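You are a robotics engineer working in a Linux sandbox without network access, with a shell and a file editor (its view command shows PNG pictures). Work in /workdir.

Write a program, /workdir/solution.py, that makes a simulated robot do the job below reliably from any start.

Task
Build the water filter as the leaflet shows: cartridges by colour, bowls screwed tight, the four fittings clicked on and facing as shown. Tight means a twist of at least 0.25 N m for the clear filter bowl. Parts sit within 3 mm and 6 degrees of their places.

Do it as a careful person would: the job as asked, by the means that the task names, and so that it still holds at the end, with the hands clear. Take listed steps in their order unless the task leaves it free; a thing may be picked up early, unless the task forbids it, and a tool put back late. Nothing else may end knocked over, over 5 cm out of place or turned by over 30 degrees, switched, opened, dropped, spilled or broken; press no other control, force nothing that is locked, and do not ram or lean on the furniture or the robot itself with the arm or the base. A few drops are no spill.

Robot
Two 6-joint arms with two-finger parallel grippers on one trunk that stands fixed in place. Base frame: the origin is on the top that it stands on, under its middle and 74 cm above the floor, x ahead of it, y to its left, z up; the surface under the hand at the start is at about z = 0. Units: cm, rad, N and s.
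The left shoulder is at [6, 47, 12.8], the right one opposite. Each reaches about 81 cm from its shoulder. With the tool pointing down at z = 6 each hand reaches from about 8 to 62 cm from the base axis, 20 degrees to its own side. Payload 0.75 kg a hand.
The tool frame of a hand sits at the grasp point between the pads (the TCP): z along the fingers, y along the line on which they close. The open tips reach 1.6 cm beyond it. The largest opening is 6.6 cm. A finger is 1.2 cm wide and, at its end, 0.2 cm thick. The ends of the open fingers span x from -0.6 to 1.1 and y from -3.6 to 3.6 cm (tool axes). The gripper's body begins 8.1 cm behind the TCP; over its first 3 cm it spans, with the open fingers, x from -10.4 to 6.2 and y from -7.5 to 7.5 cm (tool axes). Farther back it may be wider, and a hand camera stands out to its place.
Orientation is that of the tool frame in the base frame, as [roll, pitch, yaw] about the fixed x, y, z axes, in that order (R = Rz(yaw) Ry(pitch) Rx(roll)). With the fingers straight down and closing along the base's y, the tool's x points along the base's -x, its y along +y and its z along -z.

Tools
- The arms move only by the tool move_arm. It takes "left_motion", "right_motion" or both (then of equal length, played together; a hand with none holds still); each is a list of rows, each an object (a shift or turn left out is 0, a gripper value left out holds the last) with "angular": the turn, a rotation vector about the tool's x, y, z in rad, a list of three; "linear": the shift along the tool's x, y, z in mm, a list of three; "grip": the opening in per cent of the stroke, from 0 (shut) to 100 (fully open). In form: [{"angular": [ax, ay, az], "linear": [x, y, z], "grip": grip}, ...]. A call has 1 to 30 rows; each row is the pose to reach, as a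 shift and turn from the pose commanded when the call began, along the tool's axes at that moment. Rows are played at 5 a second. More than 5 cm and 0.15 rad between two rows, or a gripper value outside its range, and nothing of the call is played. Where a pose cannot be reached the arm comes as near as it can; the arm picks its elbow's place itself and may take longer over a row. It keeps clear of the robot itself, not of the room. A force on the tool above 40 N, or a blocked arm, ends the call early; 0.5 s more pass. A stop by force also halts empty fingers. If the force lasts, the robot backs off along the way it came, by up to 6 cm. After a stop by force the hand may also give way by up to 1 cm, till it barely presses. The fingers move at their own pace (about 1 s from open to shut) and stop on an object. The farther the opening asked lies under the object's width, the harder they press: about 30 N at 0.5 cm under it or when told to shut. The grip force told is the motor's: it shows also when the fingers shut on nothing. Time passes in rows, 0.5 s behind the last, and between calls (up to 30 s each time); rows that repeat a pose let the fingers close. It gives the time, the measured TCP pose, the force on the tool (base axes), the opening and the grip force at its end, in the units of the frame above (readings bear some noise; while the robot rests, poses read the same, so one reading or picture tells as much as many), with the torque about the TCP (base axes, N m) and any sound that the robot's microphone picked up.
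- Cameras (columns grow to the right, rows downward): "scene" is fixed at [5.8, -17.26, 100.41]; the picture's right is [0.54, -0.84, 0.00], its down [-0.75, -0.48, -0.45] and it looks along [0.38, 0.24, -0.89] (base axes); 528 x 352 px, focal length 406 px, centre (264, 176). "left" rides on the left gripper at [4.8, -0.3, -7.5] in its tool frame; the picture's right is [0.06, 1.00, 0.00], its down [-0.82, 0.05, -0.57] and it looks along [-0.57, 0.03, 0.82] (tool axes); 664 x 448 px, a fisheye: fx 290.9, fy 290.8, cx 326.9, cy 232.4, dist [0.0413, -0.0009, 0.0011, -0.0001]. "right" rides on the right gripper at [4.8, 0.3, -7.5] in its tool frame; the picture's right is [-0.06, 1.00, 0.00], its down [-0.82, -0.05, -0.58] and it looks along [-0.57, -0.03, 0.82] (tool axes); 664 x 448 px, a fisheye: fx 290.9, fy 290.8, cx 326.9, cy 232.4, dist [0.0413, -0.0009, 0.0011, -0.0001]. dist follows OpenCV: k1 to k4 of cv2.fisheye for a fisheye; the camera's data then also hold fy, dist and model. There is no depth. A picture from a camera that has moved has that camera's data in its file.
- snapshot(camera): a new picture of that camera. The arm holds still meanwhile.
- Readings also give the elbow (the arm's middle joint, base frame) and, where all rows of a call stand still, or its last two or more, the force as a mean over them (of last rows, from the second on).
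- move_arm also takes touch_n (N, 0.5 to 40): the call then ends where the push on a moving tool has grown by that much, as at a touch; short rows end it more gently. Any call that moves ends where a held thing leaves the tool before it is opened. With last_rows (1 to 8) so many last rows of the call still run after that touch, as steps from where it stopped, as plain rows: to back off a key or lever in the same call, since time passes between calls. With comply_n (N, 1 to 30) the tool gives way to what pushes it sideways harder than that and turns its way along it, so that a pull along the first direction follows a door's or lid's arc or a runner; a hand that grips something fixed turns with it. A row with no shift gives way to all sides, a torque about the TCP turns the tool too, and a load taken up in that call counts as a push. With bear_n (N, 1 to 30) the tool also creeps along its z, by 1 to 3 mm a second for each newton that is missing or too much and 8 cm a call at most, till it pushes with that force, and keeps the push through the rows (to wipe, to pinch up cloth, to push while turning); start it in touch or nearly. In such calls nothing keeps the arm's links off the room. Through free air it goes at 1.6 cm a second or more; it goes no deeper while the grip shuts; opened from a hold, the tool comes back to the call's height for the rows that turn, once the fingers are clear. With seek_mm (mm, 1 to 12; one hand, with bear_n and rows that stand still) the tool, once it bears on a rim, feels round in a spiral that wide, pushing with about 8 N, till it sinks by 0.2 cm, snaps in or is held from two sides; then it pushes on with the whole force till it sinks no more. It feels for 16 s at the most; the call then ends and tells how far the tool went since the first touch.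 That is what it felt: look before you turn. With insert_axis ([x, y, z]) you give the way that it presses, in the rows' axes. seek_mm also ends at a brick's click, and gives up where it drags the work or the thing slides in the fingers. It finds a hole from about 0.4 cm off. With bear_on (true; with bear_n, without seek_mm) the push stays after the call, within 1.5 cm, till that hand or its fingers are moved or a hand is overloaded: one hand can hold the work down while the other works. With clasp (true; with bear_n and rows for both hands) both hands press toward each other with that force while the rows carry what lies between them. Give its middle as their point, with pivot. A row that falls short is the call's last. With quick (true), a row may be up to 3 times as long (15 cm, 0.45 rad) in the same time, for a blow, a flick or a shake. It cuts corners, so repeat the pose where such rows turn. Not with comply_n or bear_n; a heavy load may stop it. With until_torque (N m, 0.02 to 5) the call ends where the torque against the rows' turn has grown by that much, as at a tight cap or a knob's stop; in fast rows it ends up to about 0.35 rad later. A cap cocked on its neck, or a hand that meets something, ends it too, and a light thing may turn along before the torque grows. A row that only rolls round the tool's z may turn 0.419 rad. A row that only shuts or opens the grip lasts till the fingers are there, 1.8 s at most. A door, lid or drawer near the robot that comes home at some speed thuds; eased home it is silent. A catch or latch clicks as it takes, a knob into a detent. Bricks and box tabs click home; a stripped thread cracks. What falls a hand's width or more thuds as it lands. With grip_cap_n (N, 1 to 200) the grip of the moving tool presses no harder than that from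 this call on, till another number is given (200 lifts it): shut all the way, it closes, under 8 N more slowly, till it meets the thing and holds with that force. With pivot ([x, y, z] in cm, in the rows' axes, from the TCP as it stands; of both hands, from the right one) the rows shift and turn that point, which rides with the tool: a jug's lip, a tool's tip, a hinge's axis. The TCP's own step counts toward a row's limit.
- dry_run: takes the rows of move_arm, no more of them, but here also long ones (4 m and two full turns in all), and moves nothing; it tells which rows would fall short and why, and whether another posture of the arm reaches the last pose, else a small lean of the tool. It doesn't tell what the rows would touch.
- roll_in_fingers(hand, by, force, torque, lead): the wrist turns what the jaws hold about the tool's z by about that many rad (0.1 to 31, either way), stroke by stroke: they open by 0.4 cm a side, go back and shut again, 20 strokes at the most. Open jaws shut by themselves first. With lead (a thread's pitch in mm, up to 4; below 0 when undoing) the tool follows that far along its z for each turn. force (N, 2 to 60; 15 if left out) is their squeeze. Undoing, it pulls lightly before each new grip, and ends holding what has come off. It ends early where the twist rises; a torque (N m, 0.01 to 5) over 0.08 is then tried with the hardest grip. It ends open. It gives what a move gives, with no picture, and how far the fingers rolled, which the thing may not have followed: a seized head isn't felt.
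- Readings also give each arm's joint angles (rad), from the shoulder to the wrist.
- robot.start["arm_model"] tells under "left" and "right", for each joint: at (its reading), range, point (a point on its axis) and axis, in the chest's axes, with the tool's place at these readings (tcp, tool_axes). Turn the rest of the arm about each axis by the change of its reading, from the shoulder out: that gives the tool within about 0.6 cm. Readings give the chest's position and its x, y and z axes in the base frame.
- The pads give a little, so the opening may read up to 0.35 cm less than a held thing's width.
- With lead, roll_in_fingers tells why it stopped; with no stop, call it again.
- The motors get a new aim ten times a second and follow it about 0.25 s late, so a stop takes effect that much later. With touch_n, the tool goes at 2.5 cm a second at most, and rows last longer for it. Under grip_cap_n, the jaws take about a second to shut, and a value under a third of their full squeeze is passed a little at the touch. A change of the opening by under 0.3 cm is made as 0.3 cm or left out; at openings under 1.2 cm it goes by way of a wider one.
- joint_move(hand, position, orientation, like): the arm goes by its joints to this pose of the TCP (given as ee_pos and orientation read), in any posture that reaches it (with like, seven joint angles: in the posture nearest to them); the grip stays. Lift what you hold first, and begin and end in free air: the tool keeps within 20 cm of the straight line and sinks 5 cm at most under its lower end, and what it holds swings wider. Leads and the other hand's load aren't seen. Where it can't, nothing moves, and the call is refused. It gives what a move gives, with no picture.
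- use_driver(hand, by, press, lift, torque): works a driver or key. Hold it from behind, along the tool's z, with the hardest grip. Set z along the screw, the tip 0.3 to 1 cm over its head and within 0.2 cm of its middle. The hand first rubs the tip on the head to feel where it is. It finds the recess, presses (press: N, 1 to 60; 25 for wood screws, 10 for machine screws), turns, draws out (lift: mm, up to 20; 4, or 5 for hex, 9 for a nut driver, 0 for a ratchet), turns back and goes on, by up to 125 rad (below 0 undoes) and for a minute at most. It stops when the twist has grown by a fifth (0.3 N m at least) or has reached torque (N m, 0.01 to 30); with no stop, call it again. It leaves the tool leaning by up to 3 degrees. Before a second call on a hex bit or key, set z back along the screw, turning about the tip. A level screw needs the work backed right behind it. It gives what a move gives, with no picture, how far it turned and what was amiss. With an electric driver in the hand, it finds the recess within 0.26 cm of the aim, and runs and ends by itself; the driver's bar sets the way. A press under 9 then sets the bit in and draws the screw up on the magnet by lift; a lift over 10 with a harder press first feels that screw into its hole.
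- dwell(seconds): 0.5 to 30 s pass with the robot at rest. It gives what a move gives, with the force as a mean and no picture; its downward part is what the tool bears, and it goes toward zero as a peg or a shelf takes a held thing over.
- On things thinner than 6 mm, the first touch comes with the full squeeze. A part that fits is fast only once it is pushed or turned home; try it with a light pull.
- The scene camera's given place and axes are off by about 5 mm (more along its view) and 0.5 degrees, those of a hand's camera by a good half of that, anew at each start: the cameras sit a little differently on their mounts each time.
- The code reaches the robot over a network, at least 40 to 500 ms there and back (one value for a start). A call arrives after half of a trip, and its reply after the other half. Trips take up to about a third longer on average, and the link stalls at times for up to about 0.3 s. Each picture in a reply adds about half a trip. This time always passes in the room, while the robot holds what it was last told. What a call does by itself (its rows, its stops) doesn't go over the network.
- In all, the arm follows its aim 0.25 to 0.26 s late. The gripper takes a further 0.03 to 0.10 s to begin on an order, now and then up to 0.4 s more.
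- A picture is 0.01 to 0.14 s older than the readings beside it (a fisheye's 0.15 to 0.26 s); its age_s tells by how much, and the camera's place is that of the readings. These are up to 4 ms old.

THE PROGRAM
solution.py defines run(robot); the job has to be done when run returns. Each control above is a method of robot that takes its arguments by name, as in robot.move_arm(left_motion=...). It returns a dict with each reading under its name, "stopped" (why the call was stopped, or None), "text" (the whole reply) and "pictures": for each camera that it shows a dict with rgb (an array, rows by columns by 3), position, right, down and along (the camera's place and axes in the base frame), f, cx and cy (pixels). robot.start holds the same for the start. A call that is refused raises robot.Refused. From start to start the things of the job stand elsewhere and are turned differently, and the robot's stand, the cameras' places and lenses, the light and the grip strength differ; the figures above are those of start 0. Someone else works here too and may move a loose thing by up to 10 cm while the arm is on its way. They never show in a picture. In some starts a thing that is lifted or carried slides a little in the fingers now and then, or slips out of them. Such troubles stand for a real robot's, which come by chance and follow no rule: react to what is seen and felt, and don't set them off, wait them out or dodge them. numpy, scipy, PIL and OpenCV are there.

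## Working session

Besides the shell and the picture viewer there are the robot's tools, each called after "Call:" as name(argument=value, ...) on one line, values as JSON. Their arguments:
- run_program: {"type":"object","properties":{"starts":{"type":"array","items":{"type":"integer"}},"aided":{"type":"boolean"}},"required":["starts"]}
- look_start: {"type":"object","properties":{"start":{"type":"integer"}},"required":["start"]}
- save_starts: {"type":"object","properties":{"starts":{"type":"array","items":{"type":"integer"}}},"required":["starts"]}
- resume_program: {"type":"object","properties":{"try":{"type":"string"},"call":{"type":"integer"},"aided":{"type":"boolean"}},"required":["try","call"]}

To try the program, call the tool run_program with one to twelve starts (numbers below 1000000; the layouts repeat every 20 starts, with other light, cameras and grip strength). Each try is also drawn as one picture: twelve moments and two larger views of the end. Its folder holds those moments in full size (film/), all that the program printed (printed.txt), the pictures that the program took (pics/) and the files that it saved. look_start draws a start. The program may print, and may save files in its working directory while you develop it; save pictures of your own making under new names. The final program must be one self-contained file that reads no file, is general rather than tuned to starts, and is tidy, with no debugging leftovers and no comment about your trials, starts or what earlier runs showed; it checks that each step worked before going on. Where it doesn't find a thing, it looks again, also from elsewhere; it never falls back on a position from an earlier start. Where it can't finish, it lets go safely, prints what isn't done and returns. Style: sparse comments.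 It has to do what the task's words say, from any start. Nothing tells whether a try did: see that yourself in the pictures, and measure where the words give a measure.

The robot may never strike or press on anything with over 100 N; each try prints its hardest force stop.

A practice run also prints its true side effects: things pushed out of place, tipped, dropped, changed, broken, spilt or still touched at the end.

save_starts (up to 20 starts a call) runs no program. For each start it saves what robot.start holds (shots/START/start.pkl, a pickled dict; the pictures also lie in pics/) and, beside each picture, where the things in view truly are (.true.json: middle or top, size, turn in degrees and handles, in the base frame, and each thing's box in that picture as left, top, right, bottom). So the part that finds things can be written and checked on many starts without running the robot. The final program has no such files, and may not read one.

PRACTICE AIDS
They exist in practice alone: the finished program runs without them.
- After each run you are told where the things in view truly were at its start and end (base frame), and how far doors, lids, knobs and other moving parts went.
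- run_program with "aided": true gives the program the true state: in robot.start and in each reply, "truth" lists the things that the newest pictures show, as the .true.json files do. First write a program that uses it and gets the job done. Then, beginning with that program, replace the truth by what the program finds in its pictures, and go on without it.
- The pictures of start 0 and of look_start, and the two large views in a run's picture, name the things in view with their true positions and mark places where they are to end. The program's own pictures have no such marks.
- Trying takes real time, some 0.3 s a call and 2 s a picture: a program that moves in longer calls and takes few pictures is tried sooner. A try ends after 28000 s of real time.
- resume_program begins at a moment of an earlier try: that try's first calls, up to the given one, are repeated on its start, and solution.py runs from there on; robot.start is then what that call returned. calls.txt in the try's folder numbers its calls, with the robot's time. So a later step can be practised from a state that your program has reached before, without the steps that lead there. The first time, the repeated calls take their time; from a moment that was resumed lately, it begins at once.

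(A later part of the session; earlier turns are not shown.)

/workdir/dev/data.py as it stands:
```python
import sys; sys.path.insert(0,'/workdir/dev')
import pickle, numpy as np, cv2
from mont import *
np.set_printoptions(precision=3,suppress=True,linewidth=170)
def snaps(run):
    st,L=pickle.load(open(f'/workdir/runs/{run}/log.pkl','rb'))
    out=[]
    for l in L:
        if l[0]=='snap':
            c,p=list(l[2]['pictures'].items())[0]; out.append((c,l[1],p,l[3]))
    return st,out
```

```bash
cd /workdir; cat src/f_bench.py src/g_job.py
```

```text
KIT = {RING: 3, PLUG: 3, CARTRIDGES['yellow']: 1, CARTRIDGES['green']: 1, LEVER: 1, BOWL: 3,
       CARTRIDGES['dark']: 1, GAUGE: 1, ELBOW: 1, SPOUT: 1}


class Thing:
    """A part: loose at `pose` in the robot's frame, or fitted at `seat` in the base's."""

    def __init__(self, kind, pose):
        self.kind, self.pose, self.seat, self.relayed = kind, pose, None, False

    def at(self, arm):
        return self.pose if self.seat is None else arm.base() @ self.seat


class Bench:
    """Keeps track of what stands where."""

    def __init__(self, robot):
        self.robot, self.things = robot, []
        self.left, self.right = self.arms = [Arm(robot, side) for side in ('left', 'right')]

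    def standing(self, arm, skip=None):
        """The base and the parts that aren't in the hand, with their poses."""
        parts = [(t.kind, t.at(arm)) for t in self.things if t is not skip and t is not arm.held]
        return parts if skip is BASE else [(BASE, arm.base()), *parts]

    def scene(self, view, skip=None, camera=None):
        """All that a hand's picture shows but one thing, in the camera's frame."""
        arm = view.arm
        back = inv(arm.camera(view) if camera is None else camera)
        scene = [(view.fingers, inv(arm.mount))] + [(kind.pieces, back @ T) for kind, T in self.standing(arm, skip)]
        if arm.held and arm.held is not skip:
            scene.append((arm.held.kind.pieces, inv(arm.mount) @ arm.hold))
        return scene

    def see_base(self, view, least=15):
        """Improves what the arm knows of itself and of the base's place; tells whether the base was seen."""
        arm = view.arm
        arm.doubt = arm.doubt + np.diag(DRIFT ** 2)
        root = np.linalg.cholesky(arm.doubt)

        def place(z):
            x = arm.x + root @ z
            return inv(arm.camera(view, x)) @ arm.base(x)

        fit = Fit(view, BASE.pieces, place, len(root), lambda T: self.scene(view, BASE, arm.base() @ inv(T)))
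        seen = fit.share > 0.5 and fit.count > least
        if seen:
            arm.x, arm.doubt = arm.x + root @ fit.x, root @ fit.cov @ root.T
        return seen

    def measure(self, view, thing, spread, lean=0.008):
        """Fits a standing part near where it is thought to be; gives its pose and the fit."""
        arm, kind = view.arm, thing.kind
        pose, back, others = thing.at(arm), inv(arm.camera(view)), self.scene(view, thing)
        spreads = np.array([spread, spread, min(spread, 0.2), lean, lean, 0.25 * spread * kind.faces])
        if kind is SPOUT:
            spreads[2:] = 0.05, 0.03, 0.02, 0.08

        def posed(x):
            return twist(x * spreads, pose[:3, 3]) @ pose

        fit = Fit(view, kind.pieces, lambda x: back @ posed(x), 6, lambda T: others)
        return posed(fit.x), fit

    def see(self, view, thing, spread):
        pose, fit = self.measure(view, thing, spread)
        seen = fit.share > 0.55 and fit.count > 25
        if seen:
            thing.pose = pose
        return seen

    def see_held(self, view, spread=0.25):
        """Measures how the part sits in the fingers."""
        arm = view.arm
        others = self.scene(view, arm.held)
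        spreads = spread * np.array([1, 0.15, 0.3, 0.01, 0.01, 0.01] if arm.held.kind is SPOUT else [1, 0.4, 1, 0.12, 0.3, 0.12])
        fit = Fit(view, arm.held.kind.plain, lambda x: inv(arm.mount) @ twist(x * spreads) @ arm.hold, 6, lambda T: others)
        seen = fit.share > 0.55 and fit.count > 25
        if seen:
            arm.hold = arm.mount @ fit.place(fit.x)
        return seen

    def missing(self, kind):
        return KIT[kind] - sum(t.kind is kind for t in self.things)

    def room(self, arm, points, skip=None):
        """How far each point is from the things that stand about."""
        posts = np.vstack([np.c_[carry(T, np.c_[k.posts[:, :2], k.posts[:, 3]]), k.posts[:, 2]]
                           for k, T in self.standing(arm, skip)])
        beside = np.linalg.norm(points[:, None, :2] - posts[:, :2], axis=2) - posts[:, 3]
        above = points[:, None, 2] - posts[:, 2]
        return np.where((beside > 0) & (above > 0), np.hypot(beside, above), np.maximum(beside, above)).min(1)

    def search(self, view, turns=(0.0,)):
        """Looks all over a picture for the parts that haven't been found."""
        arm = view.arm
        camera, base, others = arm.camera(view), arm.base(), self.scene(view)
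        grid = np.array([[x, y, 0] for x in np.arange(-22.5, 35, 5) for y in np.arange(-35, 36, 5)])
        grid = grid[np.linalg.norm(grid, axis=1) < 33] + [*camera[:2, 3], base[2, 3]]
        for kind in KIT:
            if not self.missing(kind):
                continue
            free = grid[self.room(arm, grid) > -1.5]
            cells = [upright(p, arm.x[17] + a) @ kind.rest for p in free for a in (turns if kind.faces else (0.0,))]
            for score, pose in scan(view, camera, kind.pieces, cells, 5.0, others[:1])[:6]:
                if score < 0.3 or not self.missing(kind) or self.room(arm, pose[None, :3, 3])[0] < 1.2:
                    continue
                thing = Thing(kind, pose)
                thing.pose, fit = self.measure(view, thing, 0.5)
                if fit.share > 0.66 and fit.count > 25:
                    self.things.append(thing)
HIGH = 17.5


def pose(p, heading=0.0, lean=0.0):
    return frame(p, pointing(np.radians(heading), np.radians(lean)))


def raised(T, by):
    return frame(Z * by) @ T


class Scout(Bench):
    """Moves the hands about and finds the things."""

    def park(self, arm):
        goal = pose((24, 36 * arm.sign, 25), -20 * arm.sign)
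        if norm(gap(arm.hand(), goal)[:3]) > 4:
            self.travel(arm, goal)

    def make_way(self, arm):
        self.park(self.right if arm is self.left else self.left)

    def lowest(self, arm, hand):
        """The lowest point of the hand and its load."""
        low = hand[2, 3] - 1.7
        if arm.held:
            low = min(low, (hand @ arm.hold)[2, 3] - 0.3)
        return low

    def within_reach(self, arm, hand):
        """The pose, drawn toward the shoulder as far as it has to be."""
        for _ in range(30):
            if arm.reaches(hand, 0.5):
                break
            to = unit((arm.chain.shoulder - hand[:3, 3] + 20 * hand[:3, 2]) * [1, 1, 0])
            hand = frame(to if norm(hand[:2, 3] - arm.chain.shoulder[:2]) > 35 else -to) @ hand
        return hand

    def travel(self, arm, goal):
        """Goes to a pose over the top of all that stands in between."""
        start = arm.hand()
        way = gap(start, goal)
        line = start[:3, 3] + np.linspace(0, 1, 20)[:, None] * way[:3]
        tops = [T[2, 3] + kind.top for kind, T in self.standing(arm)
                if np.linalg.norm(line[:, :2] - T[:2, 3], axis=1).min() < (18 if kind is BASE else 11)]
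        clear = max(tops, default=MAT) + 2.0 if self.things else HIGH - 1.7
        up, down = (raised(T, max(0, clear - self.lowest(arm, T))) for T in (start, goal))
        if up[2, 3] > start[2, 3] + 0.5:
            arm.move(self.within_reach(arm, up))
        arm.regain()
        stops = [self.within_reach(arm, down)] if down[2, 3] > goal[2, 3] + 0.1 else []
        if abs(arm.roll(goal) - arm.roll(start)) > 120:
            middle = (up[:3, 3] + down[:3, 3]) / 2
            heading = arm.outward(middle) + (arm.roll(goal) + arm.roll(start)) / 2
            stops.insert(0, self.within_reach(arm, pose(middle, heading)))
        if not arm.move(*stops, goal):
            raise Trouble(f'the {arm.side} arm was stopped on its way: {arm.reply["stopped"]}')

    def visit(self, arm, x, y, z, heading, lean):
        """Takes a picture from a pose that is given for the left hand, relative to the base."""
        self.travel(arm, self.within_reach(arm, arm.base() @ pose((x, y * arm.sign, z), heading * arm.sign, lean)))
        return arm.look()

    def find_base(self):
        view = View(self.robot.snapshot(camera='scene')['pictures']['scene'])
        cells = [upright((x, y, MAT), yaw) for x in range(15, 66, 10) for y in range(-30, 31, 10) for yaw in np.linspace(-0.6, 0.6, 13)]
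        for _, guess in scan(view, view.read, BASE.pieces, cells, 10, [])[:4]:
            for arm in self.arms:
                arm.x[14:] = *guess[:3, 3], turn_of(guess[:3, :3])[2]
            view = self.visit(self.left, -1, 8, 18, 0, 0)
            self.left.find_fingers(view)
            if self.see_base(view, 40):
                return
        raise Trouble('the base was not found')

    def calibrate(self, arm):
        seen = 0
        for place in ((-1, 8, 18, 0, 0), (2, 6, 17, -50, 5), (2, -2, 17, -55, 35), (-2, 8, 17, -95, 15), (-9, 4, 17, 20, 20)):
            view = self.visit(arm, *place)
            arm.find_fingers(view)
            seen += self.see_base(view, 40)
        if seen < 3 or arm.mount_share < 0.75:
            raise Trouble(f'the {arm.side} camera could not be calibrated')

    def survey(self, arm):
        views = [self.visit(arm, *place) for place in ((-11, 4, 18, 0, 0), (-11, 24, 18, 0, 0), (1, 26, 18, 0, 0))]
        for view in views:
            self.see_base(view)
        for view in views:
            self.search(view)

    def refind(self, arm, thing):
        """Looks round the place where a part was last seen."""
        self.things.remove(thing)
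        for x, y in ((0, 0), (-7, 0), (6, 0), (0, 9), (0, -9)):
            self.travel(arm, self.within_reach(arm, pose(np.r_[thing.pose[:2, 3] + (x - 2, y), HIGH + 2])))
            view = arm.look()
            self.see_base(view)
            self.search(view)
            if not self.missing(thing.kind):
                return self.things[-1]

    def prepare(self):
        for arm in self.arms:
            self.park(arm)
        self.find_base()
        for arm in self.arms:
            self.calibrate(arm)
            self.survey(arm)
            self.park(arm)
```

```bash
cd /workdir; cat src/h_hands.py src/i_job.py
```

```text
class Hands(Scout):
    """Takes parts up and carries them."""

    def grasp(self, kind, T, heading, lean):
        """The hand's pose on a part that stands at T. One that faces somewhere sets the heading itself."""
        R = pointing(np.radians(heading), np.radians(lean))
        if kind.faces:
            R = T[:3, :3] @ (pointing(np.pi, -np.radians(lean)) if kind.behind else pointing(0, np.radians(lean)))
        depth = 1.55 - (kind.dip - 0.5 * np.sin(np.radians(lean))) / np.cos(np.radians(lean))
        depth = max(depth, 0.3)
        return frame(carry(T, kind.grasp) - R @ [0.25 + 0.13 * depth, -kind.wall, depth], R)

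    def strain(self, arm, hand, rise, thing):
        """How awkward it is to hold a part at a pose and to lift it from there."""
        wrist = hand[:3, 3] - 20 * hand[:3, 2] - arm.chain.shoulder
        far, near = max(norm(wrist), norm(wrist + Z * rise)), norm(wrist[:2])
        opening = min(STROKE, thing.kind.width + 1.6)
        jaws = np.vstack([(points + Y * opening / 2) * [1, side, 1] for points, _ in FINGER for side in (1, -1)])
        points = carry(hand, np.vstack([jaws[jaws[:, 2] < 0], HOUSING]))
        behind = 15 - carry(inv(arm.base()), points)[:, 0].max()
        room = min(self.room(arm, points, thing).min(), points[:, 2].min() - MAT, behind)
        if far > 59 or near < 14 or room < 0.2 or abs(arm.roll(hand)) > 165:
            return np.inf
        return max(0, far - 53) ** 2 / 5 + max(0, 24 - near) / 3 + 2 * max(0, 1.8 - room) ** 2

    def plan(self, thing, seat, rise, most=100):
        """The arm, the lean of its hand, and the headings at which to take a part and to put it on a seat."""
        kind, options = thing.kind, []
        for arm in self.arms:
            goal, yaw = arm.base() @ seat, np.degrees(arm.x[17])
            for lean in range(0, kind.lean + 1, 5):
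                def best(T, headings, rise, bent):
                    return min((self.strain(arm, self.grasp(kind, T, h, lean), rise, thing) + abs(h - yaw) / bent, h)
                               for h in headings)

                if kind.faces:
                    take, put = best(thing.pose, [yaw], 4, 60), best(goal, [yaw], rise, 60)
                else:
                    take = best(thing.pose, yaw + np.arange(-80, 81, 10), 4, 30)
                    put = best(goal, yaw - arm.sign * np.arange(-10, 81, 5), rise, 60)
                options.append((take[0] + put[0] + abs(lean - 5) / 10, len(options), arm, lean, take[1], put[1]))
        cost, _, *choice = min(options)
        return choice if cost < most else None

    def pick(self, arm, thing, heading, lean):
        kind = thing.kind

        def goal():
            return self.grasp(kind, thing.pose, heading, lean)

        over = kind.top - kind.grasp[2] + kind.dip + 1.0
        self.make_way(arm)
        arm.width = min(STROKE, kind.width + 1.8)
        self.travel(arm, raised(goal(), over))
        for height, spread in ((over, 0.8), (0.45, 0.25)):
            if height < over:
                arm.move(raised(goal(), height), step=0.8)
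            view = arm.look()
            self.see_base(view)
            if not self.see(view, thing, spread):
                raise Lost(f'the {kind.name} is not where it was')
            arm.settle(raised(goal(), height), 0.2, tries=2)
        arm.settle(goal(), 0.08, 1.0 * Z)
        arm.grip(0, kind.squeeze)
        if abs(arm.opening - kind.width + 0.1) > min(0.45, 0.5 * kind.width):
            arm.grip(arm.opening + 1.8)
            arm.move(raised(arm.hand(), over), step=0.8)
            raise Lost(f'the fingers missed the {kind.name}')
        arm.held, arm.hold = thing, self.pinched(kind, inv(arm.hand()) @ thing.pose)
        arm.move(raised(arm.hand(), 2.5), step=0.8)
        self.watch(arm)

    def pinched(self, kind, hold):
        """How a part sits in the hand once the pads have centred it."""
        point, axis = carry(hold, kind.grasp), hold[:3, 2]
        return twist(np.r_[0, -kind.wall - point[1], 0, axis[1] * np.cross(Y, axis)], point) @ hold

    def watch(self, arm):
        """Looks at the base and at the part in the hand."""
        view = arm.look()
        self.see_base(view)
        if not (self.see_held(view) or self.see_held(view, 0.7)):
            raise Trouble(f'the {arm.held.kind.name} is not seen in the hand')

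    def offset(self, arm, seat):
        """The pose of the held part relative to a seat."""
        return inv(arm.base() @ seat) @ arm.hand() @ arm.hold

    def centred(self, arm, seat, heading, height):
        """The hand's pose that holds its part straight over a seat."""
        seat = raised(arm.base() @ seat, height)
        hand = seat @ inv(arm.hold)
        if arm.held.kind.faces:
            return hand
        return twist(np.r_[0, 0, 0, 0, 0, np.radians(heading - heading_of(hand))], seat[:3, 3]) @ hand

    def align(self, arm, seat, heading, height, within):
        """Brings the held part over its seat by sight."""
        for _ in range(5):
            self.watch(arm)
            off = self.offset(arm, seat)[:3, 3] - height * Z
            close = norm(off[:2]) < 0.25 and abs(off[2]) < 0.5
            if arm.settle(self.centred(arm, seat, heading, height), within, arm.hold[:3, 3]) and close:
                return
        raise Trouble(f'the {arm.held.kind.name} would not line up')

    def bring(self, thing, seat, choice, height):
        """Takes a part and carries it over a seat; gives the arm and its heading."""
        arm, lean, take, put = choice
        if arm.held is not thing:
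            self.pick(arm, thing, take, lean)
        self.travel(arm, self.centred(arm, seat, put, height + 0.9))
        return arm, put

    def put_back(self, arm):
        """Sets the held part down where it was taken from."""
        place = arm.held.pose @ inv(arm.hold)
        if norm(gap(arm.hand(), place)[:3]) > 1.0:
            self.travel(arm, raised(place, 2.5))
            arm.settle(raised(place, 1.6), 0.08)
            arm.move(raised(place, 0.1), step=0.5, free=False)
        self.release(arm)

    def release(self, arm):
        thing, kind = arm.held, arm.held.kind
        thing.pose, arm.held = arm.hand() @ arm.hold, None
        arm.grip(kind.width + (0.9 if kind is RING else 1.6))
        arm.move(raised(arm.hand(), kind.top - kind.grasp[2] + kind.dip + 1.0), step=0.8)

    def hand_over(self, thing):
        """Sets a part down in front of the base, where both hands reach it."""
        arm, kind = self.left, thing.kind
        spots = np.array([[x, y, 0] for x in np.arange(-13, -8, 0.25) for y in np.arange(-16, 16, 0.25)])
        places = carry(arm.base(), spots)
        room = self.room(arm, places, thing) - kind.posts[0, 2]
        far = np.max([np.linalg.norm(places - a.chain.shoulder, axis=1) for a in self.arms], axis=0)
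        best = np.argmin(np.where(room > 0.4, far - 8 * np.minimum(room, 1.5), np.inf))
        spot = frame(spots[best])
        choice = room[best] > 0.4 and self.plan(thing, spot, 6)
        if not choice:
            raise Trouble(f'no hand can take the {kind.name} to its place')
        arm, heading = self.bring(thing, spot, choice, 5.5)
        self.align(arm, spot, heading, 5.5, 0.2)
        arm.move(self.centred(arm, spot, heading, 0.8), step=1.0)
        self.align(arm, spot, heading, 0.5, 0.15)
        arm.press(self.centred(arm, spot, heading, 0), 3)
        self.release(arm)
        self.park(arm)
        other = self.right if arm is self.left else self.left
        thing.pose, thing.relayed = other.base() @ inv(arm.base()) @ thing.pose, True
SHIFTS = ((0, 0), (0, 0), (-0.2, 0), (0.2, 0), (0, 0.2), (0, -0.2), (-0.4, 0), (0.4, 0))
TIGHT = 0.4


class Job(Hands):
    """Builds the filter."""

    def seated(self, arm, thing, seat):
        """Looks whether a part that was let go sits on its seat; gives how it lies relative to it."""
        view = arm.look()
        self.see_base(view)
        thing.pose = arm.base() @ seat
        thing.pose, fit = self.measure(view, thing, 0.25, 0.08 if thing.kind is RING else 0.02)
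        if fit.share < 0.5 or fit.count < 20:
            raise Lost(f'the {thing.kind.name} is not seen on its seat')
        return inv(arm.base() @ seat) @ thing.pose

    def lay_ring(self, thing, seat, choice):
        arm, heading = self.bring(thing, seat, choice, RING.mouth + 0.5)
        self.align(arm, seat, heading, RING.mouth + 0.5, 0.05)
        self.release(arm)
        for _ in range(2):
            if self.seated(arm, thing, seat)[2, 3] < 0.15:
                return
            self.push_ring(arm, seat, heading, choice[1])
        raise Trouble('the seal ring hangs on its socket')

    def push_ring(self, arm, seat, heading, lean):
        """Pushes a ring down round its socket with both fingertips."""
        R, tip = pointing(np.radians(heading), np.radians(lean)), np.array([0.7, 0, 1.55])

        def straddling(height):
            return frame(carry(arm.base() @ seat, height * Z) - R @ tip, R)

        arm.width = 4.95
        arm.move(straddling(3.0))
        self.see_base(arm.look())
        arm.settle(straddling(2.2), 0.06, tip)
        arm.press(straddling(0.6), 4)
        arm.width = 5.6
        arm.move(straddling(4.0), step=0.8)

    def insert(self, arm, seat, heading):
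        """Pushes the held part onto its seat. Where it stops on the rim, it is tried again a little to one side."""
        kind = arm.held.kind
        for shift in SHIFTS:
            aim = seat @ frame((*shift, 0))
            self.align(arm, aim, heading, kind.mouth + 0.5, 0.05)
            arm.snapped = False
            arm.move(self.centred(arm, aim, heading, kind.mouth - 0.6), step=0.4, free=False)
            if kind is PLUG or self.offset(arm, seat)[2, 3] < kind.mouth - 0.3:
                self.watch(arm)
                for force in kind.pushes:
                    height = self.offset(arm, seat)[2, 3]
                    arm.press(self.centred(arm, aim, heading, max(0, height - (0.9 if force < 10 else 0.4))), force)
                    self.watch(arm)
                    if arm.snapped or self.offset(arm, seat)[2, 3] < 0.12 and force >= 20 and not kind.faces:
                        return
                if self.offset(arm, seat)[2, 3] < 0.5:
                    return
            arm.move(self.centred(arm, aim, heading, kind.mouth + 0.6), step=0.5, free=False)
        raise Trouble(f'the {kind.name} would not go on')

    def push_home(self, thing, seat, choice):
        kind = thing.kind
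        arm, heading = self.bring(thing, seat, choice, kind.mouth + 0.5)
        self.insert(arm, seat, heading)
        self.release(arm)
        for pushes in range(3):
            high = self.seated(arm, thing, seat)[2, 3] > 0.2
            if arm.snapped if kind.faces else not high:
                return
            if pushes < 2 and kind is not SPOUT:
                self.press_top(arm, thing, seat, heading, choice[1])
        raise Trouble(f'the {kind.name} did not go home')

    def press_top(self, arm, thing, seat, heading, lean):
        R, tip = pointing(np.radians(heading), np.radians(lean)), np.array([0.8, 0, 1.55])

        def touching(height):
            return frame(carry(arm.base() @ seat, (thing.kind.top + height) * Z) - R @ tip, R)

        arm.grip(0)
        arm.regain()
        arm.settle(touching(0.9), 0.08, tip)
        for force in (14, 22, 30):
            arm.press(touching(0.1), force)
            if arm.snapped:
                break
        arm.move(touching(1.5), step=0.8)
        arm.grip(STROKE)

    def sweep(self, arm, thing, seat, heading, lean):
        """The headings between which the hand can turn a bowl on its socket."""
        def easy(h):
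            hand = self.grasp(BOWL, arm.base() @ seat, h, lean)
            return self.strain(arm, hand, 1.0, thing) < 4.5 and arm.reaches(hand)

        ends = []
        for way in (5, -5):
            end = heading
            while abs(end - heading) < 90 and easy(end + way):
                end += way
            ends.append(end)
        spare = max(0, ends[0] - ends[1] - 130) / 2
        return ends[0] - spare, ends[1] + spare

    def stroke(self, arm, seat, degrees):
        """Turns the held bowl clockwise about its axis; tells whether its twist stopped the hand."""
        start, axis = arm.hand(), carry(arm.base() @ seat, (0, 0, 0))
        angles = np.linspace(0, -np.radians(degrees), int(abs(degrees) / 5) + 2)[1:]
        aims, _, _ = arm.course([twist(np.r_[0, 0, 0, 0, 0, a], axis) @ start for a in angles])
        arm.send([aim + arm.give(aim, 5) for aim in aims + aims[-1:]], until_torque=TIGHT)
        stopped = 'torque' in (arm.reply['stopped'] or '')
        arm.relax()
        return stopped

    def screw_bowl(self, thing, seat, choice):
        lean = choice[1]
        arm, heading = self.bring(thing, seat, choice, BOWL.mouth + 0.3)
        self.align(arm, seat, heading, BOWL.mouth + 0.3, 0.15)
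        arm.move(self.centred(arm, seat, heading, 2.1), step=1.0)
        self.align(arm, seat, heading, 1.6, 0.05)
        for force in (2, 6):
            arm.press(self.centred(arm, seat, heading, 0.5), force)
            self.watch(arm)
        first, last = self.sweep(arm, thing, seat, heading, lean)
        stops, degrees = 0, max(heading - last, 10)
        for _ in range(int(1500 / (first - last)) + 3):
            stops = stops + 1 if self.stroke(arm, seat, degrees) else 0
            self.watch(arm)
            height = self.offset(arm, seat)[2, 3]
            if stops == 2:
                break
            bowl = thing.pose = raised(arm.base() @ seat, height)
            arm.held = None
            arm.grip(STROKE)
            arm.regain()
            now = heading_of(arm.hand())
            arm.follow([self.grasp(BOWL, bowl, h, lean) for h in np.linspace(now, first, int(abs(first - now) / 7) + 2)])
            arm.grip(0)
            arm.held, arm.hold, degrees = thing, inv(arm.hand()) @ bowl, first - last
        self.release(arm)
        if stops < 2 or self.seated(arm, thing, seat)[2, 3] > 0.2:
            raise Trouble('the bowl did not screw tight')

    def loose(self, kind):
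        """The loose part of a kind that stands nearest to the base."""
        parts = [t for t in self.things if t.kind is kind and t.seat is None]
        if not parts:
            raise Trouble(f'no {kind.name} was found')
        return min(parts, key=lambda t: norm(t.pose[:2, 3] - self.left.base()[:2, 3]))

    def fit(self, kind, seat):
        way = {RING: self.lay_ring, BOWL: self.screw_bowl}.get(kind, self.push_home)
        for _ in range(4):
            thing = self.loose(kind)
            try:
                choice = self.plan(thing, seat, kind.mouth + 0.8, 6 if kind is BOWL and not thing.relayed else 100)
                if not choice:
                    self.hand_over(thing)
                    continue
                way(thing, seat, choice)
                thing.seat = seat
                return
            except Trouble as trouble:
                print(f'Trying again: {trouble}.')
                arm = min(self.arms, key=lambda a: norm(a.hand()[:2, 3] - thing.pose[:2, 3]) - 100 * (a.held is thing))
                if arm.held:
                    self.put_back(arm)
                if isinstance(trouble, Lost):
                    self.refind(arm, thing)
        raise Trouble(f'the {kind.name} could not be fitted')

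    def to_do(self):
        return [step for step in STEPS if not any(t.kind is step[0] and t.seat is not None and np.allclose(t.seat, step[1]) for t in self.things)]

    def build(self):
        for kind, seat, _ in self.to_do():
            self.fit(kind, seat)

    def finish(self):
        for arm in self.arms:
            if arm.held:
                self.put_back(arm)
            self.park(arm)
        for kind, _, place in self.to_do():
            print(f'Not done: the {kind.name} on {place}.')


def run(robot):
    job = Job(robot)
    try:
        job.prepare()
        job.build()
    except Trouble as trouble:
        print(f'Stopped: {trouble}.')
    job.finish()
```

```bash
cd /workdir; for f in dev/harness.py dev/full.py dev/xl.py dev/build.py dev/show.py dev/lg.sh dev/ck.py dev/x_prep.py; do echo "#### $f"; cat $f; done; ls runs | tail -30; du -sh runs
```

```text
#### dev/harness.py
import pickle, time, base64, zlib, traceback
np.set_printoptions(precision=2, suppress=True, linewidth=200)
class Spy:
    def __init__(s, robot, n=0):
        s.r, s.start, s.Refused, s.n, s.truth, s.out = robot, robot.start, robot.Refused, n, None, open('log.txt', 'w')
        s.clock = 0; s.snaps = 0
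    def __getattr__(s, name):
        def f(**kw):
            t0 = time.time(); r = getattr(s.r, name)(**kw); s.n += 1; dt = f'[{time.time()-t0:.1f}s {r.get("clock", s.clock):.0f}]'
            s.clock = r.get('clock', s.clock)
            if r.get('truth'): s.truth = r['truth']
            opts = {k: v for k, v in kw.items() if 'motion' not in k and k not in ('like', 'position', 'orientation')}
            side = kw.get('hand') or ('left' if 'left_motion' in kw else 'right')
            if name == 'snapshot': s.snaps += 1; log('  #', s.n, dt, 'snapshot', kw['camera'], s.snaps)
            else:
                extra = [l for l in r['text'].split('\n') if not l.startswith(('left_', 'right_', 'clock', 'chest', 'left joints', 'right joints'))]
                log('  #', s.n, dt, name, len(kw.get(side + '_motion', [])), opts or '', r.get(side + '_ee_pos'), 'F', r.get(side + '_wrist_force'), 'T', r.get(side + '_torque'), 'o', r.get(side + '_opening'), r.get(side + '_gripper_force'), r['stopped'] or '', ' | '.join(extra))
            return r
        return f
SPY = None
def log(*a):
    print(*a, file=SPY.out, flush=True)
def say(*a):
    log(*a); print(*a)
ALL = {k.name: k for k in KIT}
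ARMF = ['q', 'aim', 'aim_known', 'bias', 'told_mount', 'mount', 'mount_share', 'x', 'doubt', 'width', 'hold', 'opening']
def state(job):
    return dict(n=SPY.n, model={k: SPY.start[k] for k in ('arm_model', 'chest position', 'chest axes')},
        things=[(t.kind.name, {k: v for k, v in vars(t).items() if k != 'kind'}) for t in job.things],
        arms=[({k: getattr(a, k) for k in ARMF}, job.things.index(a.held) if a.held else None) for a in job.arms])
def mark(job, tag):
    pickle.dump(state(job), open(f'ck_{tag}.pkl', 'wb')); log('CHECKPOINT', tag, SPY.n, 'clock', SPY.clock)
def restore(robot, s):
    job = Job.__new__(Job); job.robot = robot; job.things = []
    for name, d in s['things']:
        t = Thing(ALL[name], None); vars(t).update(d); job.things.append(t)
    job.arms = []
    for side, (d, h) in zip(('left', 'right'), s['arms']):
        a = Arm.__new__(Arm); a.snapped = False; vars(a).update(d); a.robot, a.side, a.sign = robot, side, 1 if side == 'left' else -1
        a.chain = Chain(s['model'], side); a.held = None if h is None else job.things[h]; job.arms.append(a)
    job.left, job.right = job.arms
    return job
RESUME = None
JOB = None
def begin(robot):
    global SPY, JOB
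    SPY = Spy(robot)
    if RESUME:
        s = pickle.loads(zlib.decompress(base64.b64decode(RESUME))); SPY.n = s['n']; SPY.start = {**robot.start, **s['model']}
        JOB = restore(SPY, s)
    else: JOB = Job(SPY)
    return JOB
_look = Arm.look
def look(self):
    v = _look(self); v.n = SPY.n; v.fits = []
    pickle.dump(dict(state=state(JOB), side=self.side, truth=SPY.truth, view={k: (x.astype(np.uint8) if k == 'rgb' else x) for k, x in vars(v).items() if k not in ('arm', 'fingers', 'slopes', 'fits')}), open(f'view_{v.n:04d}.pkl', 'wb'))
    return v
Arm.look = look
_fit = Fit.__init__
def fit_init(self, view, pieces, *a, **k):
    _fit(self, view, pieces, *a, **k)
    name = next((kind.name for kind in [BASE, *KIT] if kind.pieces is pieces or kind.plain is pieces), 'fingers')
    if SPY: log('      fit', getattr(view, 'n', 0), name, f'{self.share:.2f} {self.count:.0f}', f'|x|={norm(self.x):.1f}', self.x if len(self.x) == 6 else '')
    if SPY and hasattr(view, 'fits') and len(self.good):
        view.fits.append((name, self.edges.pixels(self.place(self.x)), self.good)); pickle.dump(view.fits, open(f'fits_{view.n:04d}.pkl', 'wb'))
Fit.__init__ = fit_init
def truths(word=''):
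    T = SPY.truth or []
    T = T['things'] if isinstance(T, dict) else T
    return [(t['name'], t['centre'], t['yaw'], t['tilt']) for t in T if word in t['name']]
#### dev/full.py
import os
def brief(a):
    if isinstance(a,Arm): return a.side
    if isinstance(a,Thing): return a.kind.name+str(a.pose[:3,3])
    if isinstance(a,Kind): return a.name
    if isinstance(a,np.ndarray): return str(a[:3,3] if a.shape==(4,4) else a)
    if isinstance(a,(list,tuple)): return '('+' '.join(brief(x) for x in a)+')'
    if isinstance(a,float): return f'{a:.2f}'
    return str(a) if not isinstance(a,View) else 'view'
def traced(cls,name,loud=False):
    f=getattr(cls,name)
    def g(self,*a,**k):
        try: r=f(self,*a,**k)
        except Exception as e:
            if not getattr(e,'told',0): e.told=1; log(f'!! {SPY.n} {name}: {type(e).__name__} {e}')
            raise
        (say if loud else log)(f'{SPY.n} {name}',brief(a),'->',brief(r)); return r
    setattr(cls,name,g)
for _n in 'insert put_back press_top plan sweep stroke pick align release hand_over refind seated push_ring offset find_base calibrate survey fit travel watch'.split():
    if hasattr(Job,_n): traced(Job,_n)
traced(Arm,'press'); traced(Arm,'settle')
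_jfit=Job.fit
def jfit(self,kind,seat,*a):
    mark(self,f'{SPY.n:04d}'); log('=====',kind.name,seat[:3,3]); return _jfit(self,kind,seat,*a)
Job.fit=jfit
_watch=Job.watch
def watch(self,arm,*a,**k):
    try: return _watch(self,arm,*a,**k)
    finally:
        if arm.held and SPY.truth:
            T=arm.hand()@arm.hold; log('   held',T[:3,3],'hold',arm.hold[:3,3],'tilt',round(tilt_of(T),1),'truth',mine(arm.held.kind.name.split()[-1],T))
Job.watch=watch
def run(robot):
    job=begin(robot); t0=time.time()
    try:
        if not RESUME: job.prepare()
        bad=[]
        for kind,seat,place in job.to_do():
            if kind is PLUG and any(k in CARTRIDGES.values() and abs(y-seat[1,3])<1 for k,y in bad): continue
            try: job.fit(kind,seat)
            except Trouble as e:
                say('SKIP',SPY.n,kind.name,place,e); bad.append((kind,seat[1,3]))
                for arm in job.arms:
                    if arm.held: job.put_back(arm)
                for arm in job.arms: job.park(arm)
                SPY.snapshot(camera='scene'); log('TRUTH',truths())
    except Trouble as e: say('Stopped:',e)
    except Exception: say(traceback.format_exc()[-900:])
    mark(job,'end'); job.finish(); SPY.snapshot(camera='scene'); log('TRUTH',truths()); say('calls',SPY.n,'pics',SPY.snaps,'real',round(time.time()-t0))
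#### dev/xl.py
def nearest(job,kind): return min((t for t in job.things if t.kind is kind and t.seat is None),key=lambda t:norm(t.pose[:2,3]-job.left.base()[:2,3]))
def mine(word,T): return min(truths(word),key=lambda t:norm(np.array(t[1][:2])-T[:2,3]),default=None)
def where(job,arm,seat,word,tag):
    v=arm.look(); job.see_base(v); job.see_held(v); T=inv(arm.base()@seat)@arm.hand()@arm.hold
    say(tag,T[:3,3],turn_of(T[:3,:3])[:2],arm.hold[:3,3],(mine(word,arm.hand()) or [0])[1:])
#### dev/build.py
"""build.py [dev scripts] [checkpoint.pkl]: joins src/*.py (and dev scripts) into solution.py"""
import sys, glob, base64, zlib, pickle
parts=[open(f).read().strip('\n') for f in sorted(glob.glob('/workdir/src/*.py'))]
for f in sys.argv[1:]:
    if f.endswith('.pkl'):
        parts.append('RESUME = %r'%base64.b64encode(zlib.compress(open(f,'rb').read())).decode()); print('resume at call',pickle.load(open(f,'rb'))['n'])
    else: parts.append(open(f).read().strip('\n'))
open('/workdir/solution.py','w').write('\n\n\n'.join(parts)+'\n')
compile(open('/workdir/solution.py').read(),'solution.py','exec')
#### dev/show.py
import sys; sys.path.insert(0,'/workdir/dev')
from vis import *
import os
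exec(open('/workdir/dev/harness.py').read().split('_look = Arm.look')[0])
def rundir(r): return sorted(glob.glob(f'/workdir/runs/{int(r):03d}_*'))[0] if str(r).isdigit() else '/workdir/runs/'+r
def load(r,n):
    d=pickle.load(open(f'{rundir(r)}/view_{n:04d}.pkl','rb')); job=restore(None,d['state']); v=View.__new__(View); vars(v).update(d['view'])
    v.rgb=v.rgb.astype(np.float32); v.slopes={}; v.arm=getattr(job,d['side']); v.fingers=fingers(v.arm.opening); v.truth=d['truth']
    return job,v
def numbers(r): return [int(f[-8:-4]) for f in sorted(glob.glob(f'{rundir(r)}/view_*.pkl'))]
def picture(r,n,scale=1.0,crop=None,dots=True,gamma=0.8):
    d=pickle.load(open(f'{rundir(r)}/view_{n:04d}.pkl','rb')); im=(255*(d['view']['rgb']/255)**gamma).astype(np.uint8)
    im=cv2.resize(im,None,fx=scale,fy=scale,interpolation=cv2.INTER_CUBIC if scale>1 else cv2.INTER_AREA); f=f'{rundir(r)}/fits_{n:04d}.pkl'
    if dots and os.path.exists(f):
        for name,uv,good in pickle.load(open(f,'rb')):
            for u,g in zip(uv,good): cv2.circle(im,tuple(np.round(((u+.5)*scale-.5)*8).astype(int)),6,(0,255,0) if g else (255,0,255),-1,cv2.LINE_AA,3)
    im=im[::-1,::-1]
    if crop: im=im[int(crop[1]*scale):int(crop[3]*scale),int(crop[0]*scale):int(crop[2]*scale)]
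    im=np.ascontiguousarray(im); cv2.putText(im,str(n),(3,14),0,0.5,(255,255,0),1); return im
if __name__=='__main__':
    import argparse
    p=argparse.ArgumentParser(); p.add_argument('run'); p.add_argument('n',nargs='*',type=int); p.add_argument('-s',type=float,default=0.8); p.add_argument('-c',type=int,default=3); p.add_argument('--crop',type=int,nargs=4); p.add_argument('-p',action='store_true'); p.add_argument('-o',default='a')
    a=p.parse_args(); N=numbers(a.run)
    ns=[n if n in N else min(N,key=lambda m:abs(m-n)) for n in a.n] or N
    mont([picture(a.run,n,a.s,a.crop,not a.p) for n in ns],f'/workdir/v/{a.o}.png',cols=min(a.c,len(ns)))
#### dev/lg.sh
#!/bin/bash
# lg.sh RUN_start FROM TO [width]: compact log between two calls
awk -v a=$2 -v b=$3 '/^  # /{n=$2} n>=a && n<=b' /workdir/runs/$1/log.txt | sed -E "s/\[[0-9.]+s ([0-9]+)\]/t\1/; s/; the commanded.*//; s/stops so far.*//; s/0 \{'hand': '(left|right)'\}/\1/; s/ +/ /g; s/\[ /[/g" | cut -c1-${4:-170}
#### dev/ck.py
"""ck.py RUN CALL: checkpoint from a saved view -> /tmp/ck.pkl"""
import sys,glob,pickle
d=sorted(glob.glob(f'/workdir/runs/{int(sys.argv[1]):03d}_*'))[0]
pickle.dump(pickle.load(open(f'{d}/view_{int(sys.argv[2]):04d}.pkl','rb'))['state'],open('/tmp/ck.pkl','wb'))
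#### dev/x_prep.py
def run(robot):
    job=begin(robot); t0=time.time(); c0=time.process_time()
    try: job.prepare()
    except Trouble as e: say('Stopped:',e)
    except Exception: say(traceback.format_exc()[-900:])
    mark(job,'end')
    say('missing',[k.name for k in KIT if job.missing(k)],'calls',SPY.n,'real',round(time.time()-t0),'cpu',round(time.process_time()-c0),'t0',round(t0)%100000)
014_start0
015_start0
016_start0
017_start0
018_start0
019_start0
020_start0
021_start0
022_start0
023_start0
024_start0
025_start1
025_start2
025_start3
025_start4
025_start5
025_start6
026_start0
027_start1
027_start10
027_start11
027_start12
027_start2
027_start3
027_start4
027_start5
027_start6
027_start7
027_start8
027_start9
4.5G	runs
```

View /workdir/start0/pics/000_scene.png

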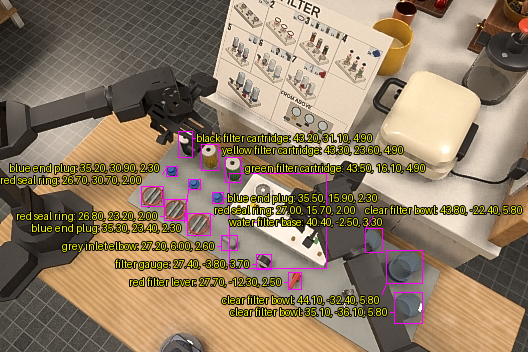

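```bash
cd /workdir; cat dev/vis.py; ls runs/027_start7 | grep -v "view_\|fits_\|ck_"; dev/lg.sh 027_start7 0 60 150 | grep -v "  #" | head -90
```

```text
import sys; sys.path.insert(0,'/workdir/dev')
from data import *
import glob,json,time
for _f in sorted(glob.glob('/workdir/src/*.py')): exec(compile(open(_f).read(),_f,'exec'))
def draw(view,items,scale=2,crop=None,flip=True):
    im=cv2.resize(view.rgb.astype(np.uint8),None,fx=scale,fy=scale,interpolation=cv2.INTER_CUBIC)
    for e in items:
        for i,u in enumerate(e.uv):
            cv2.circle(im,tuple(np.round(((u+.5)*scale-.5)*8).astype(int)),6,(0,255,255),-1,cv2.LINE_AA,3)
            if hasattr(e,'found') and e.sure[i]>0.3: cv2.circle(im,tuple(np.round(((e.found[i]+.5)*scale-.5)*8).astype(int)),5,(255,0,255),-1,cv2.LINE_AA,3)
    if flip: im=im[::-1,::-1]
    if crop: im=im[int(crop[1]*scale):int(crop[3]*scale),int(crop[0]*scale):int(crop[2]*scale)]
    return np.ascontiguousarray(im)
def toolT(r,n): return frame(r[n+'_ee_pos'],Rotation.from_euler('xyz',r[n+'_orientation']).as_matrix())
def sil(p,eye):
    front=p.planes[:,:3]@eye+p.planes[:,3]>0
    rim=front[p.faces[:,0]]!=front[p.faces[:,1]]
    n=unit(np.cross(p.a[rim]-eye,p.b[rim]-eye)); return n*np.sign(n@(eye-p.centre))[:,None]
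def sdist(P,T,rays,index):
    eye=inv(T)[:3,3]; loc=rays@T[:3,:3]; r=np.zeros(len(rays))
    for i in set(index):
        m=index==i
        if isinstance(P[i],Tube):
            a,b=P[i].path[:-1]-eye,P[i].path[1:]-eye; L=loc[m][:,None]
            pa=a-(L*a).sum(2,keepdims=True)*L; pb=b-(L*b).sum(2,keepdims=True)*L; d=pb-pa
            t=np.clip(-(pa*d).sum(2)/((d*d).sum(2)+1e-12),0,1)[...,None]; dist=np.linalg.norm(pa+t*d,axis=2)
            r[m]=291*((dist-P[i].radius)/np.linalg.norm(a,axis=1)).min(1)
        else: r[m]=291*(loc[m]@sil(P[i],eye).T).max(1)
    return r
def bundle(model,D,free,views,Ts,oths,reaches=(14,10,8,6,4,3,2,2),prior=None,fixpose=False):
    D=dict(D); Ts=list(Ts); nf=len(free); D0=dict(D)
    for reach in reaches:
        P=model(D); Pd=[model({**D,k:D[k]+1e-3}) for k in free]
        Js=[];rs=[];ws=[];E=[]
        for j,(v,T,o) in enumerate(zip(views,Ts,oths)):
            e=Edges(v,P,T,o); e.search(reach); E.append(e)
            if not len(e.P): continue
            rays=v.ray(e.found); r=sdist(P,T,rays,e.index); e.r=r
            J=np.zeros((len(r),nf+6*len(views)))
            for k in range(nf): J[:,k]=(sdist(Pd[k],T,rays,e.index)-r)/1e-3
            if not fixpose:
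                for k in range(6): J[:,nf+6*j+k]=(sdist(P,twist(1e-4*np.eye(6)[k])@T,rays,e.index)-r)/1e-4
            Js.append(J);rs.append(r);ws.append(e.sure*e.weight)
        J=np.vstack(Js);r=np.concatenate(rs);w0=np.concatenate(ws); s=np.zeros(J.shape[1])
        for width in np.geomspace(reach,max(0.6,reach/4),6):
            w=w0/(1+((r+J@s)/width)**2)**2
            H=J.T@(J*w[:,None])+np.eye(len(s))*20; s=-np.linalg.solve(H,J.T@(w*r))
        for k,n in enumerate(free): D[n]+=s[k]
        Ts=[twist(s[nf+6*j:nf+6*j+6])@T for j,T in enumerate(Ts)]
    sd=np.sqrt(np.diag(np.linalg.inv(H)))
    print('med',np.median(np.abs(r[w0>0.1])).round(3),' '.join(f'{n}={D[n]:.3f}({sd[k]:.3f})' for k,n in enumerate(free)))
    return D,Ts,E
calls.txt
film
film.png
log.txt
pics
printed.txt
solution.py
 # 1 t1 joint_move left [32.4, 14.47, 22.91] F [-0.4, 0.1, 2.8] T [-0.01, -0.04, 0.01] o 6.6 0.1 
 # 2 t5 move_arm 18 [24.05, 36.0, 25.0] F [-1.4, -0.4, -2.3] T [-0.11, -0.23, 0.02] o 6.6 0.0 
2 travel (left [24. 36. 25.]) -> None
 # 3 t6 joint_move right [33.55, -11.58, 22.84] F [0.4, 1.3, 3.7] T [-0.19, 0.17, 0.01] o 6.6 0.2 
 # 4 t11 move_arm 20 [24.0, -36.05, 24.93] F [-2.1, -0.1, -3.2] T [0.1, -0.11, -0.02] o 6.6 0.2 
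4 travel (right [24. -36. 25.]) -> None
 # 5 t11 snapshot scene 1
 # 6 t19 move_arm 24 [33.31, 5.19, 19.24] F [5.2, -6.8, 3.7] T [0.16, 0.21, -0.03] o 6.6 0.1 
6 travel (left [33.29 5.14 19. ]) -> None
 # 7 t19 snapshot left 2
 fit 7 fingers 0.97 114 |x|=1.7 [0.19 -0.18 1.67 -0.08 0.11 0.03]
 fit 7 base 0.97 254 |x|=0.7 
7 find_base () -> None
 # 8 t21 move_arm 4 [33.45, 4.76, 19.08] F [3.8, -4.5, 1.8] T [0.11, 0.17, -0.02] o 6.6 0.1 
8 travel (left [33.56 4.59 19.02]) -> None
 # 9 t21 snapshot left 3
 fit 9 fingers 0.99 116 |x|=1.7 [0.2 -0.18 1.67 -0.07 0.08 0.06]
 fit 9 base 0.96 251 |x|=1.8 
 # 10 t25 move_arm 16 [36.45, 2.73, 17.85] F [9.0, -12.6, 4.3] T [0.1, 0.12, -0.02] o 6.6 0.0 
10 travel (left [36.53 2.72 18.02]) -> None
 # 11 t25 snapshot left 4
 fit 11 fingers 0.89 105 |x|=1.7 [0.17 -0.19 1.66 -0.12 0.15 -0.17]
 fit 11 base 0.94 195 |x|=2.8 
 # 12 t28 move_arm 11 [36.81, -5.14, 18.01] F [0.9, -0.4, -0.8] T [-0.23, -0.19, -0.02] o 6.6 0.1 
12 travel (left [36.36 -4.98 18.1 ]) -> None
 # 13 t28 snapshot left 5
 fit 13 fingers 0.99 117 |x|=1.7 [0.2 -0.19 1.66 -0.14 0.05 0.01]
 fit 13 base 0.88 97 |x|=1.1 
 # 14 t32 move_arm 14 [32.62, 4.81, 18.38] F [5.7, -7.8, 3.4] T [0.22, 0.27, -0.03] o 6.6 0.1 
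14 travel (left [32.21 4.89 18.12]) -> None
 # 15 t32 snapshot left 6
 fit 15 fingers 0.90 105 |x|=1.7 [0.18 -0.22 1.68 -0.25 0.12 -0.05]
 fit 15 base 0.95 239 |x|=1.8 
 # 16 t39 move_arm 30 [25.52, 0.59, 17.81] F [-4.7, 16.4, -6.3] T [-0.29, 0.01, -0.11] o 6.6 0.0 
 # 17 t41 move_arm 3 [25.48, 0.5, 17.81] F [2.5, -9.0, 2.6] T [0.3, 0.1, 0.1] o 6.6 0.0 
17 travel (left [25.48 0.7 18.16]) -> None
 # 18 t41 snapshot left 7
 fit 18 fingers 0.91 107 |x|=1.7 [0.2 -0.18 1.69 -0.07 0.02 0.06]
 fit 18 base 0.98 265 |x|=1.5 
18 calibrate (left) -> None
 # 19 t44 move_arm 10 [23.51, 0.56, 19.21] F [-0.1, 1.3, -2.1] T [-0.06, -0.11, 0.03] o 6.6 0.1 
19 travel (left [23.54 0.63 19.23]) -> None
 # 20 t44 snapshot left 8
 # 21 t48 move_arm 16 [22.9, 20.31, 19.71] F [1.0, -1.3, -1.5] T [-0.19, -0.2, -0.02] o 6.6 0.0 
21 travel (left [22.97 20.62 19.23]) -> None
 # 22 t48 snapshot left 9
 # 23 t51 move_arm 11 [34.82, 22.86, 19.61] F [-1.9, 1.1, -1.3] T [0.12, 0.0, 0.04] o 6.6 0.1 
23 travel (left [34.91 22.96 19.23]) -> None
 # 24 t51 snapshot left 10
 fit 20 base 0.96 168 |x|=0.5 
 fit 22 base 0.61 32 |x|=1.7 
 fit 24 base 0.43 67 |x|=4.7 
 fit 20 seal ring 0.86 81 |x|=0.3 [-0.01 0.26 -0.1 -0.04 -0. 0. ]
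 fit 20 seal ring 0.74 70 |x|=0.1 [-0.09 0.08 0.03 0.03 0.03 0. ]
 fit 20 seal ring 0.78 73 |x|=0.5 [-0.07 -0.07 -0.36 -0.36 0.06 0. ]
 fit 20 end plug 0.64 9 |x|=2.1 [2.06 -0.06 0.31 0.01 0.05 0. ]
 fit 20 end plug 0.56 10 |x|=1.3 [1.22 0.21 0.29 -0. 0.03 0. ]
 fit 20 end plug 0.94 15 |x|=2.0 [1.99 0.31 0.35 -0.05 0.05 0. ]
 fit 20 yellow cartridge 0.32 9 |x|=0.1 [0.09 0.02 0.01 -0. 0.06 0. ]
 fit 20 yellow cartridge 0.30 10 |x|=0.2 [0.12 -0.06 0.02 0. 0.09 0. ]
 fit 20 green cartridge 0.58 11 |x|=0.8 [0.18 0.68 0.27 -0.02 0.01 0. ]
 fit 20 green cartridge 0.66 12 |x|=0.8 [0.24 0.72 0.2 -0.02 0.01 0. ]
 fit 20 lever 0.96 45 |x|=0.2 [-0.07 -0.15 -0.03 -0.02 0.02 -0.06]
 fit 20 bowl 0.23 9 |x|=0.5 [0.49 0.13 -0.03 -0.01 0.04 0. ]
 fit 20 bowl 0.00 0 |x|=0.0 [0. 0. 0. 0. 0. 0.]
 fit 20 bowl 0.67 10 |x|=0.3 [0.29 0.13 0.07 -0.01 0.01 0. ]
 fit 20 black cartridge 0.00 0 |x|=0.0 [0. 0. 0. 0. 0. 0.]
 fit 20 black cartridge 0.00 0 |x|=0.0 [0. 0. 0. 0. 0. 0.]
 fit 20 black cartridge 0.00 0 |x|=0.0 [0. 0. 0. 0. 0. 0.]
 fit 20 gauge 0.92 44 |x|=0.2 [0. -0.12 -0.15 -0.01 0.07 -0.07]
 fit 20 inlet elbow 0.98 51 |x|=0.5 [0.04 -0.45 0.09 -0. 0.07 0.01]
 fit 20 spout 0.66 19 |x|=1.1 [-0.99 -0.39 0.02 0.05 -0.08 0.01]
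 fit 20 spout 0.86 57 |x|=0.7 [-0.29 0.42 -0.02 -0.08 0.4 0.01]
 fit 22 end plug 0.79 30 |x|=0.4 [0.04 0.16 -0.31 -0.02 0.06 0. ]
 fit 22 end plug 0.89 32 |x|=0.4 [-0.2 -0.22 -0.32 0.02 0.05 0. ]
 fit 22 end plug 0.90 18 |x|=0.2 [0.22 -0.07 -0.09 -0.01 0. 0. ]
 fit 22 yellow cartridge 0.92 86 |x|=2.1 [0.89 -0.18 -1.8 0.2 -0.35 0. ]
 fit 22 green cartridge 0.68 64 |x|=1.6 [0.47 0.18 -1.44 -0.19 -0.41 0. ]
 fit 22 bowl 0.00 0 |x|=0.0 [0. 0. 0. 0. 0. 0.]
 fit 22 bowl 0.54 38 |x|=0.5 [0.16 0.47 0.07 0.15 0.04 0. ]
 fit 22 black cartridge 0.79 63 |x|=1.3 [0.53 0.44 -1.1 0.27 -0.18 0. ]
 fit 24 end plug 0.89 31 |x|=0.5 [-0. -0.3 -0.4 -0.03 0.01 0. ]
 fit 24 bowl 0.00 0 |x|=1.3 [-0.74 -1.03 -0.07 0.01 -0.01 0. ]
 fit 24 bowl 0.00 0 |x|=1.3 [-0.37 -1.29 0.09 0.06 -0.02 0. ]
 fit 24 bowl 0.40 40 |x|=0.6 [-0.17 0.26 0.22 0.42 0.1 0. ]
24 survey (left) -> None
 # 25 t59 move_arm 15 [23.81, 35.79, 25.74] F [2.7, -1.9, 1.3] T [0.06, 0.15, 0.0] o 6.6 0.0 
25 travel (left [24. 36. 25.]) -> None
 # 26 t64 move_arm 21 [33.14, -10.86, 19.03] F [1.3, 2.8, 1.5] T [-0.16, 0.17, 0.01] o 6.6 0.1 
26 travel (right [33.29 -10.86 19. ]) -> None
```

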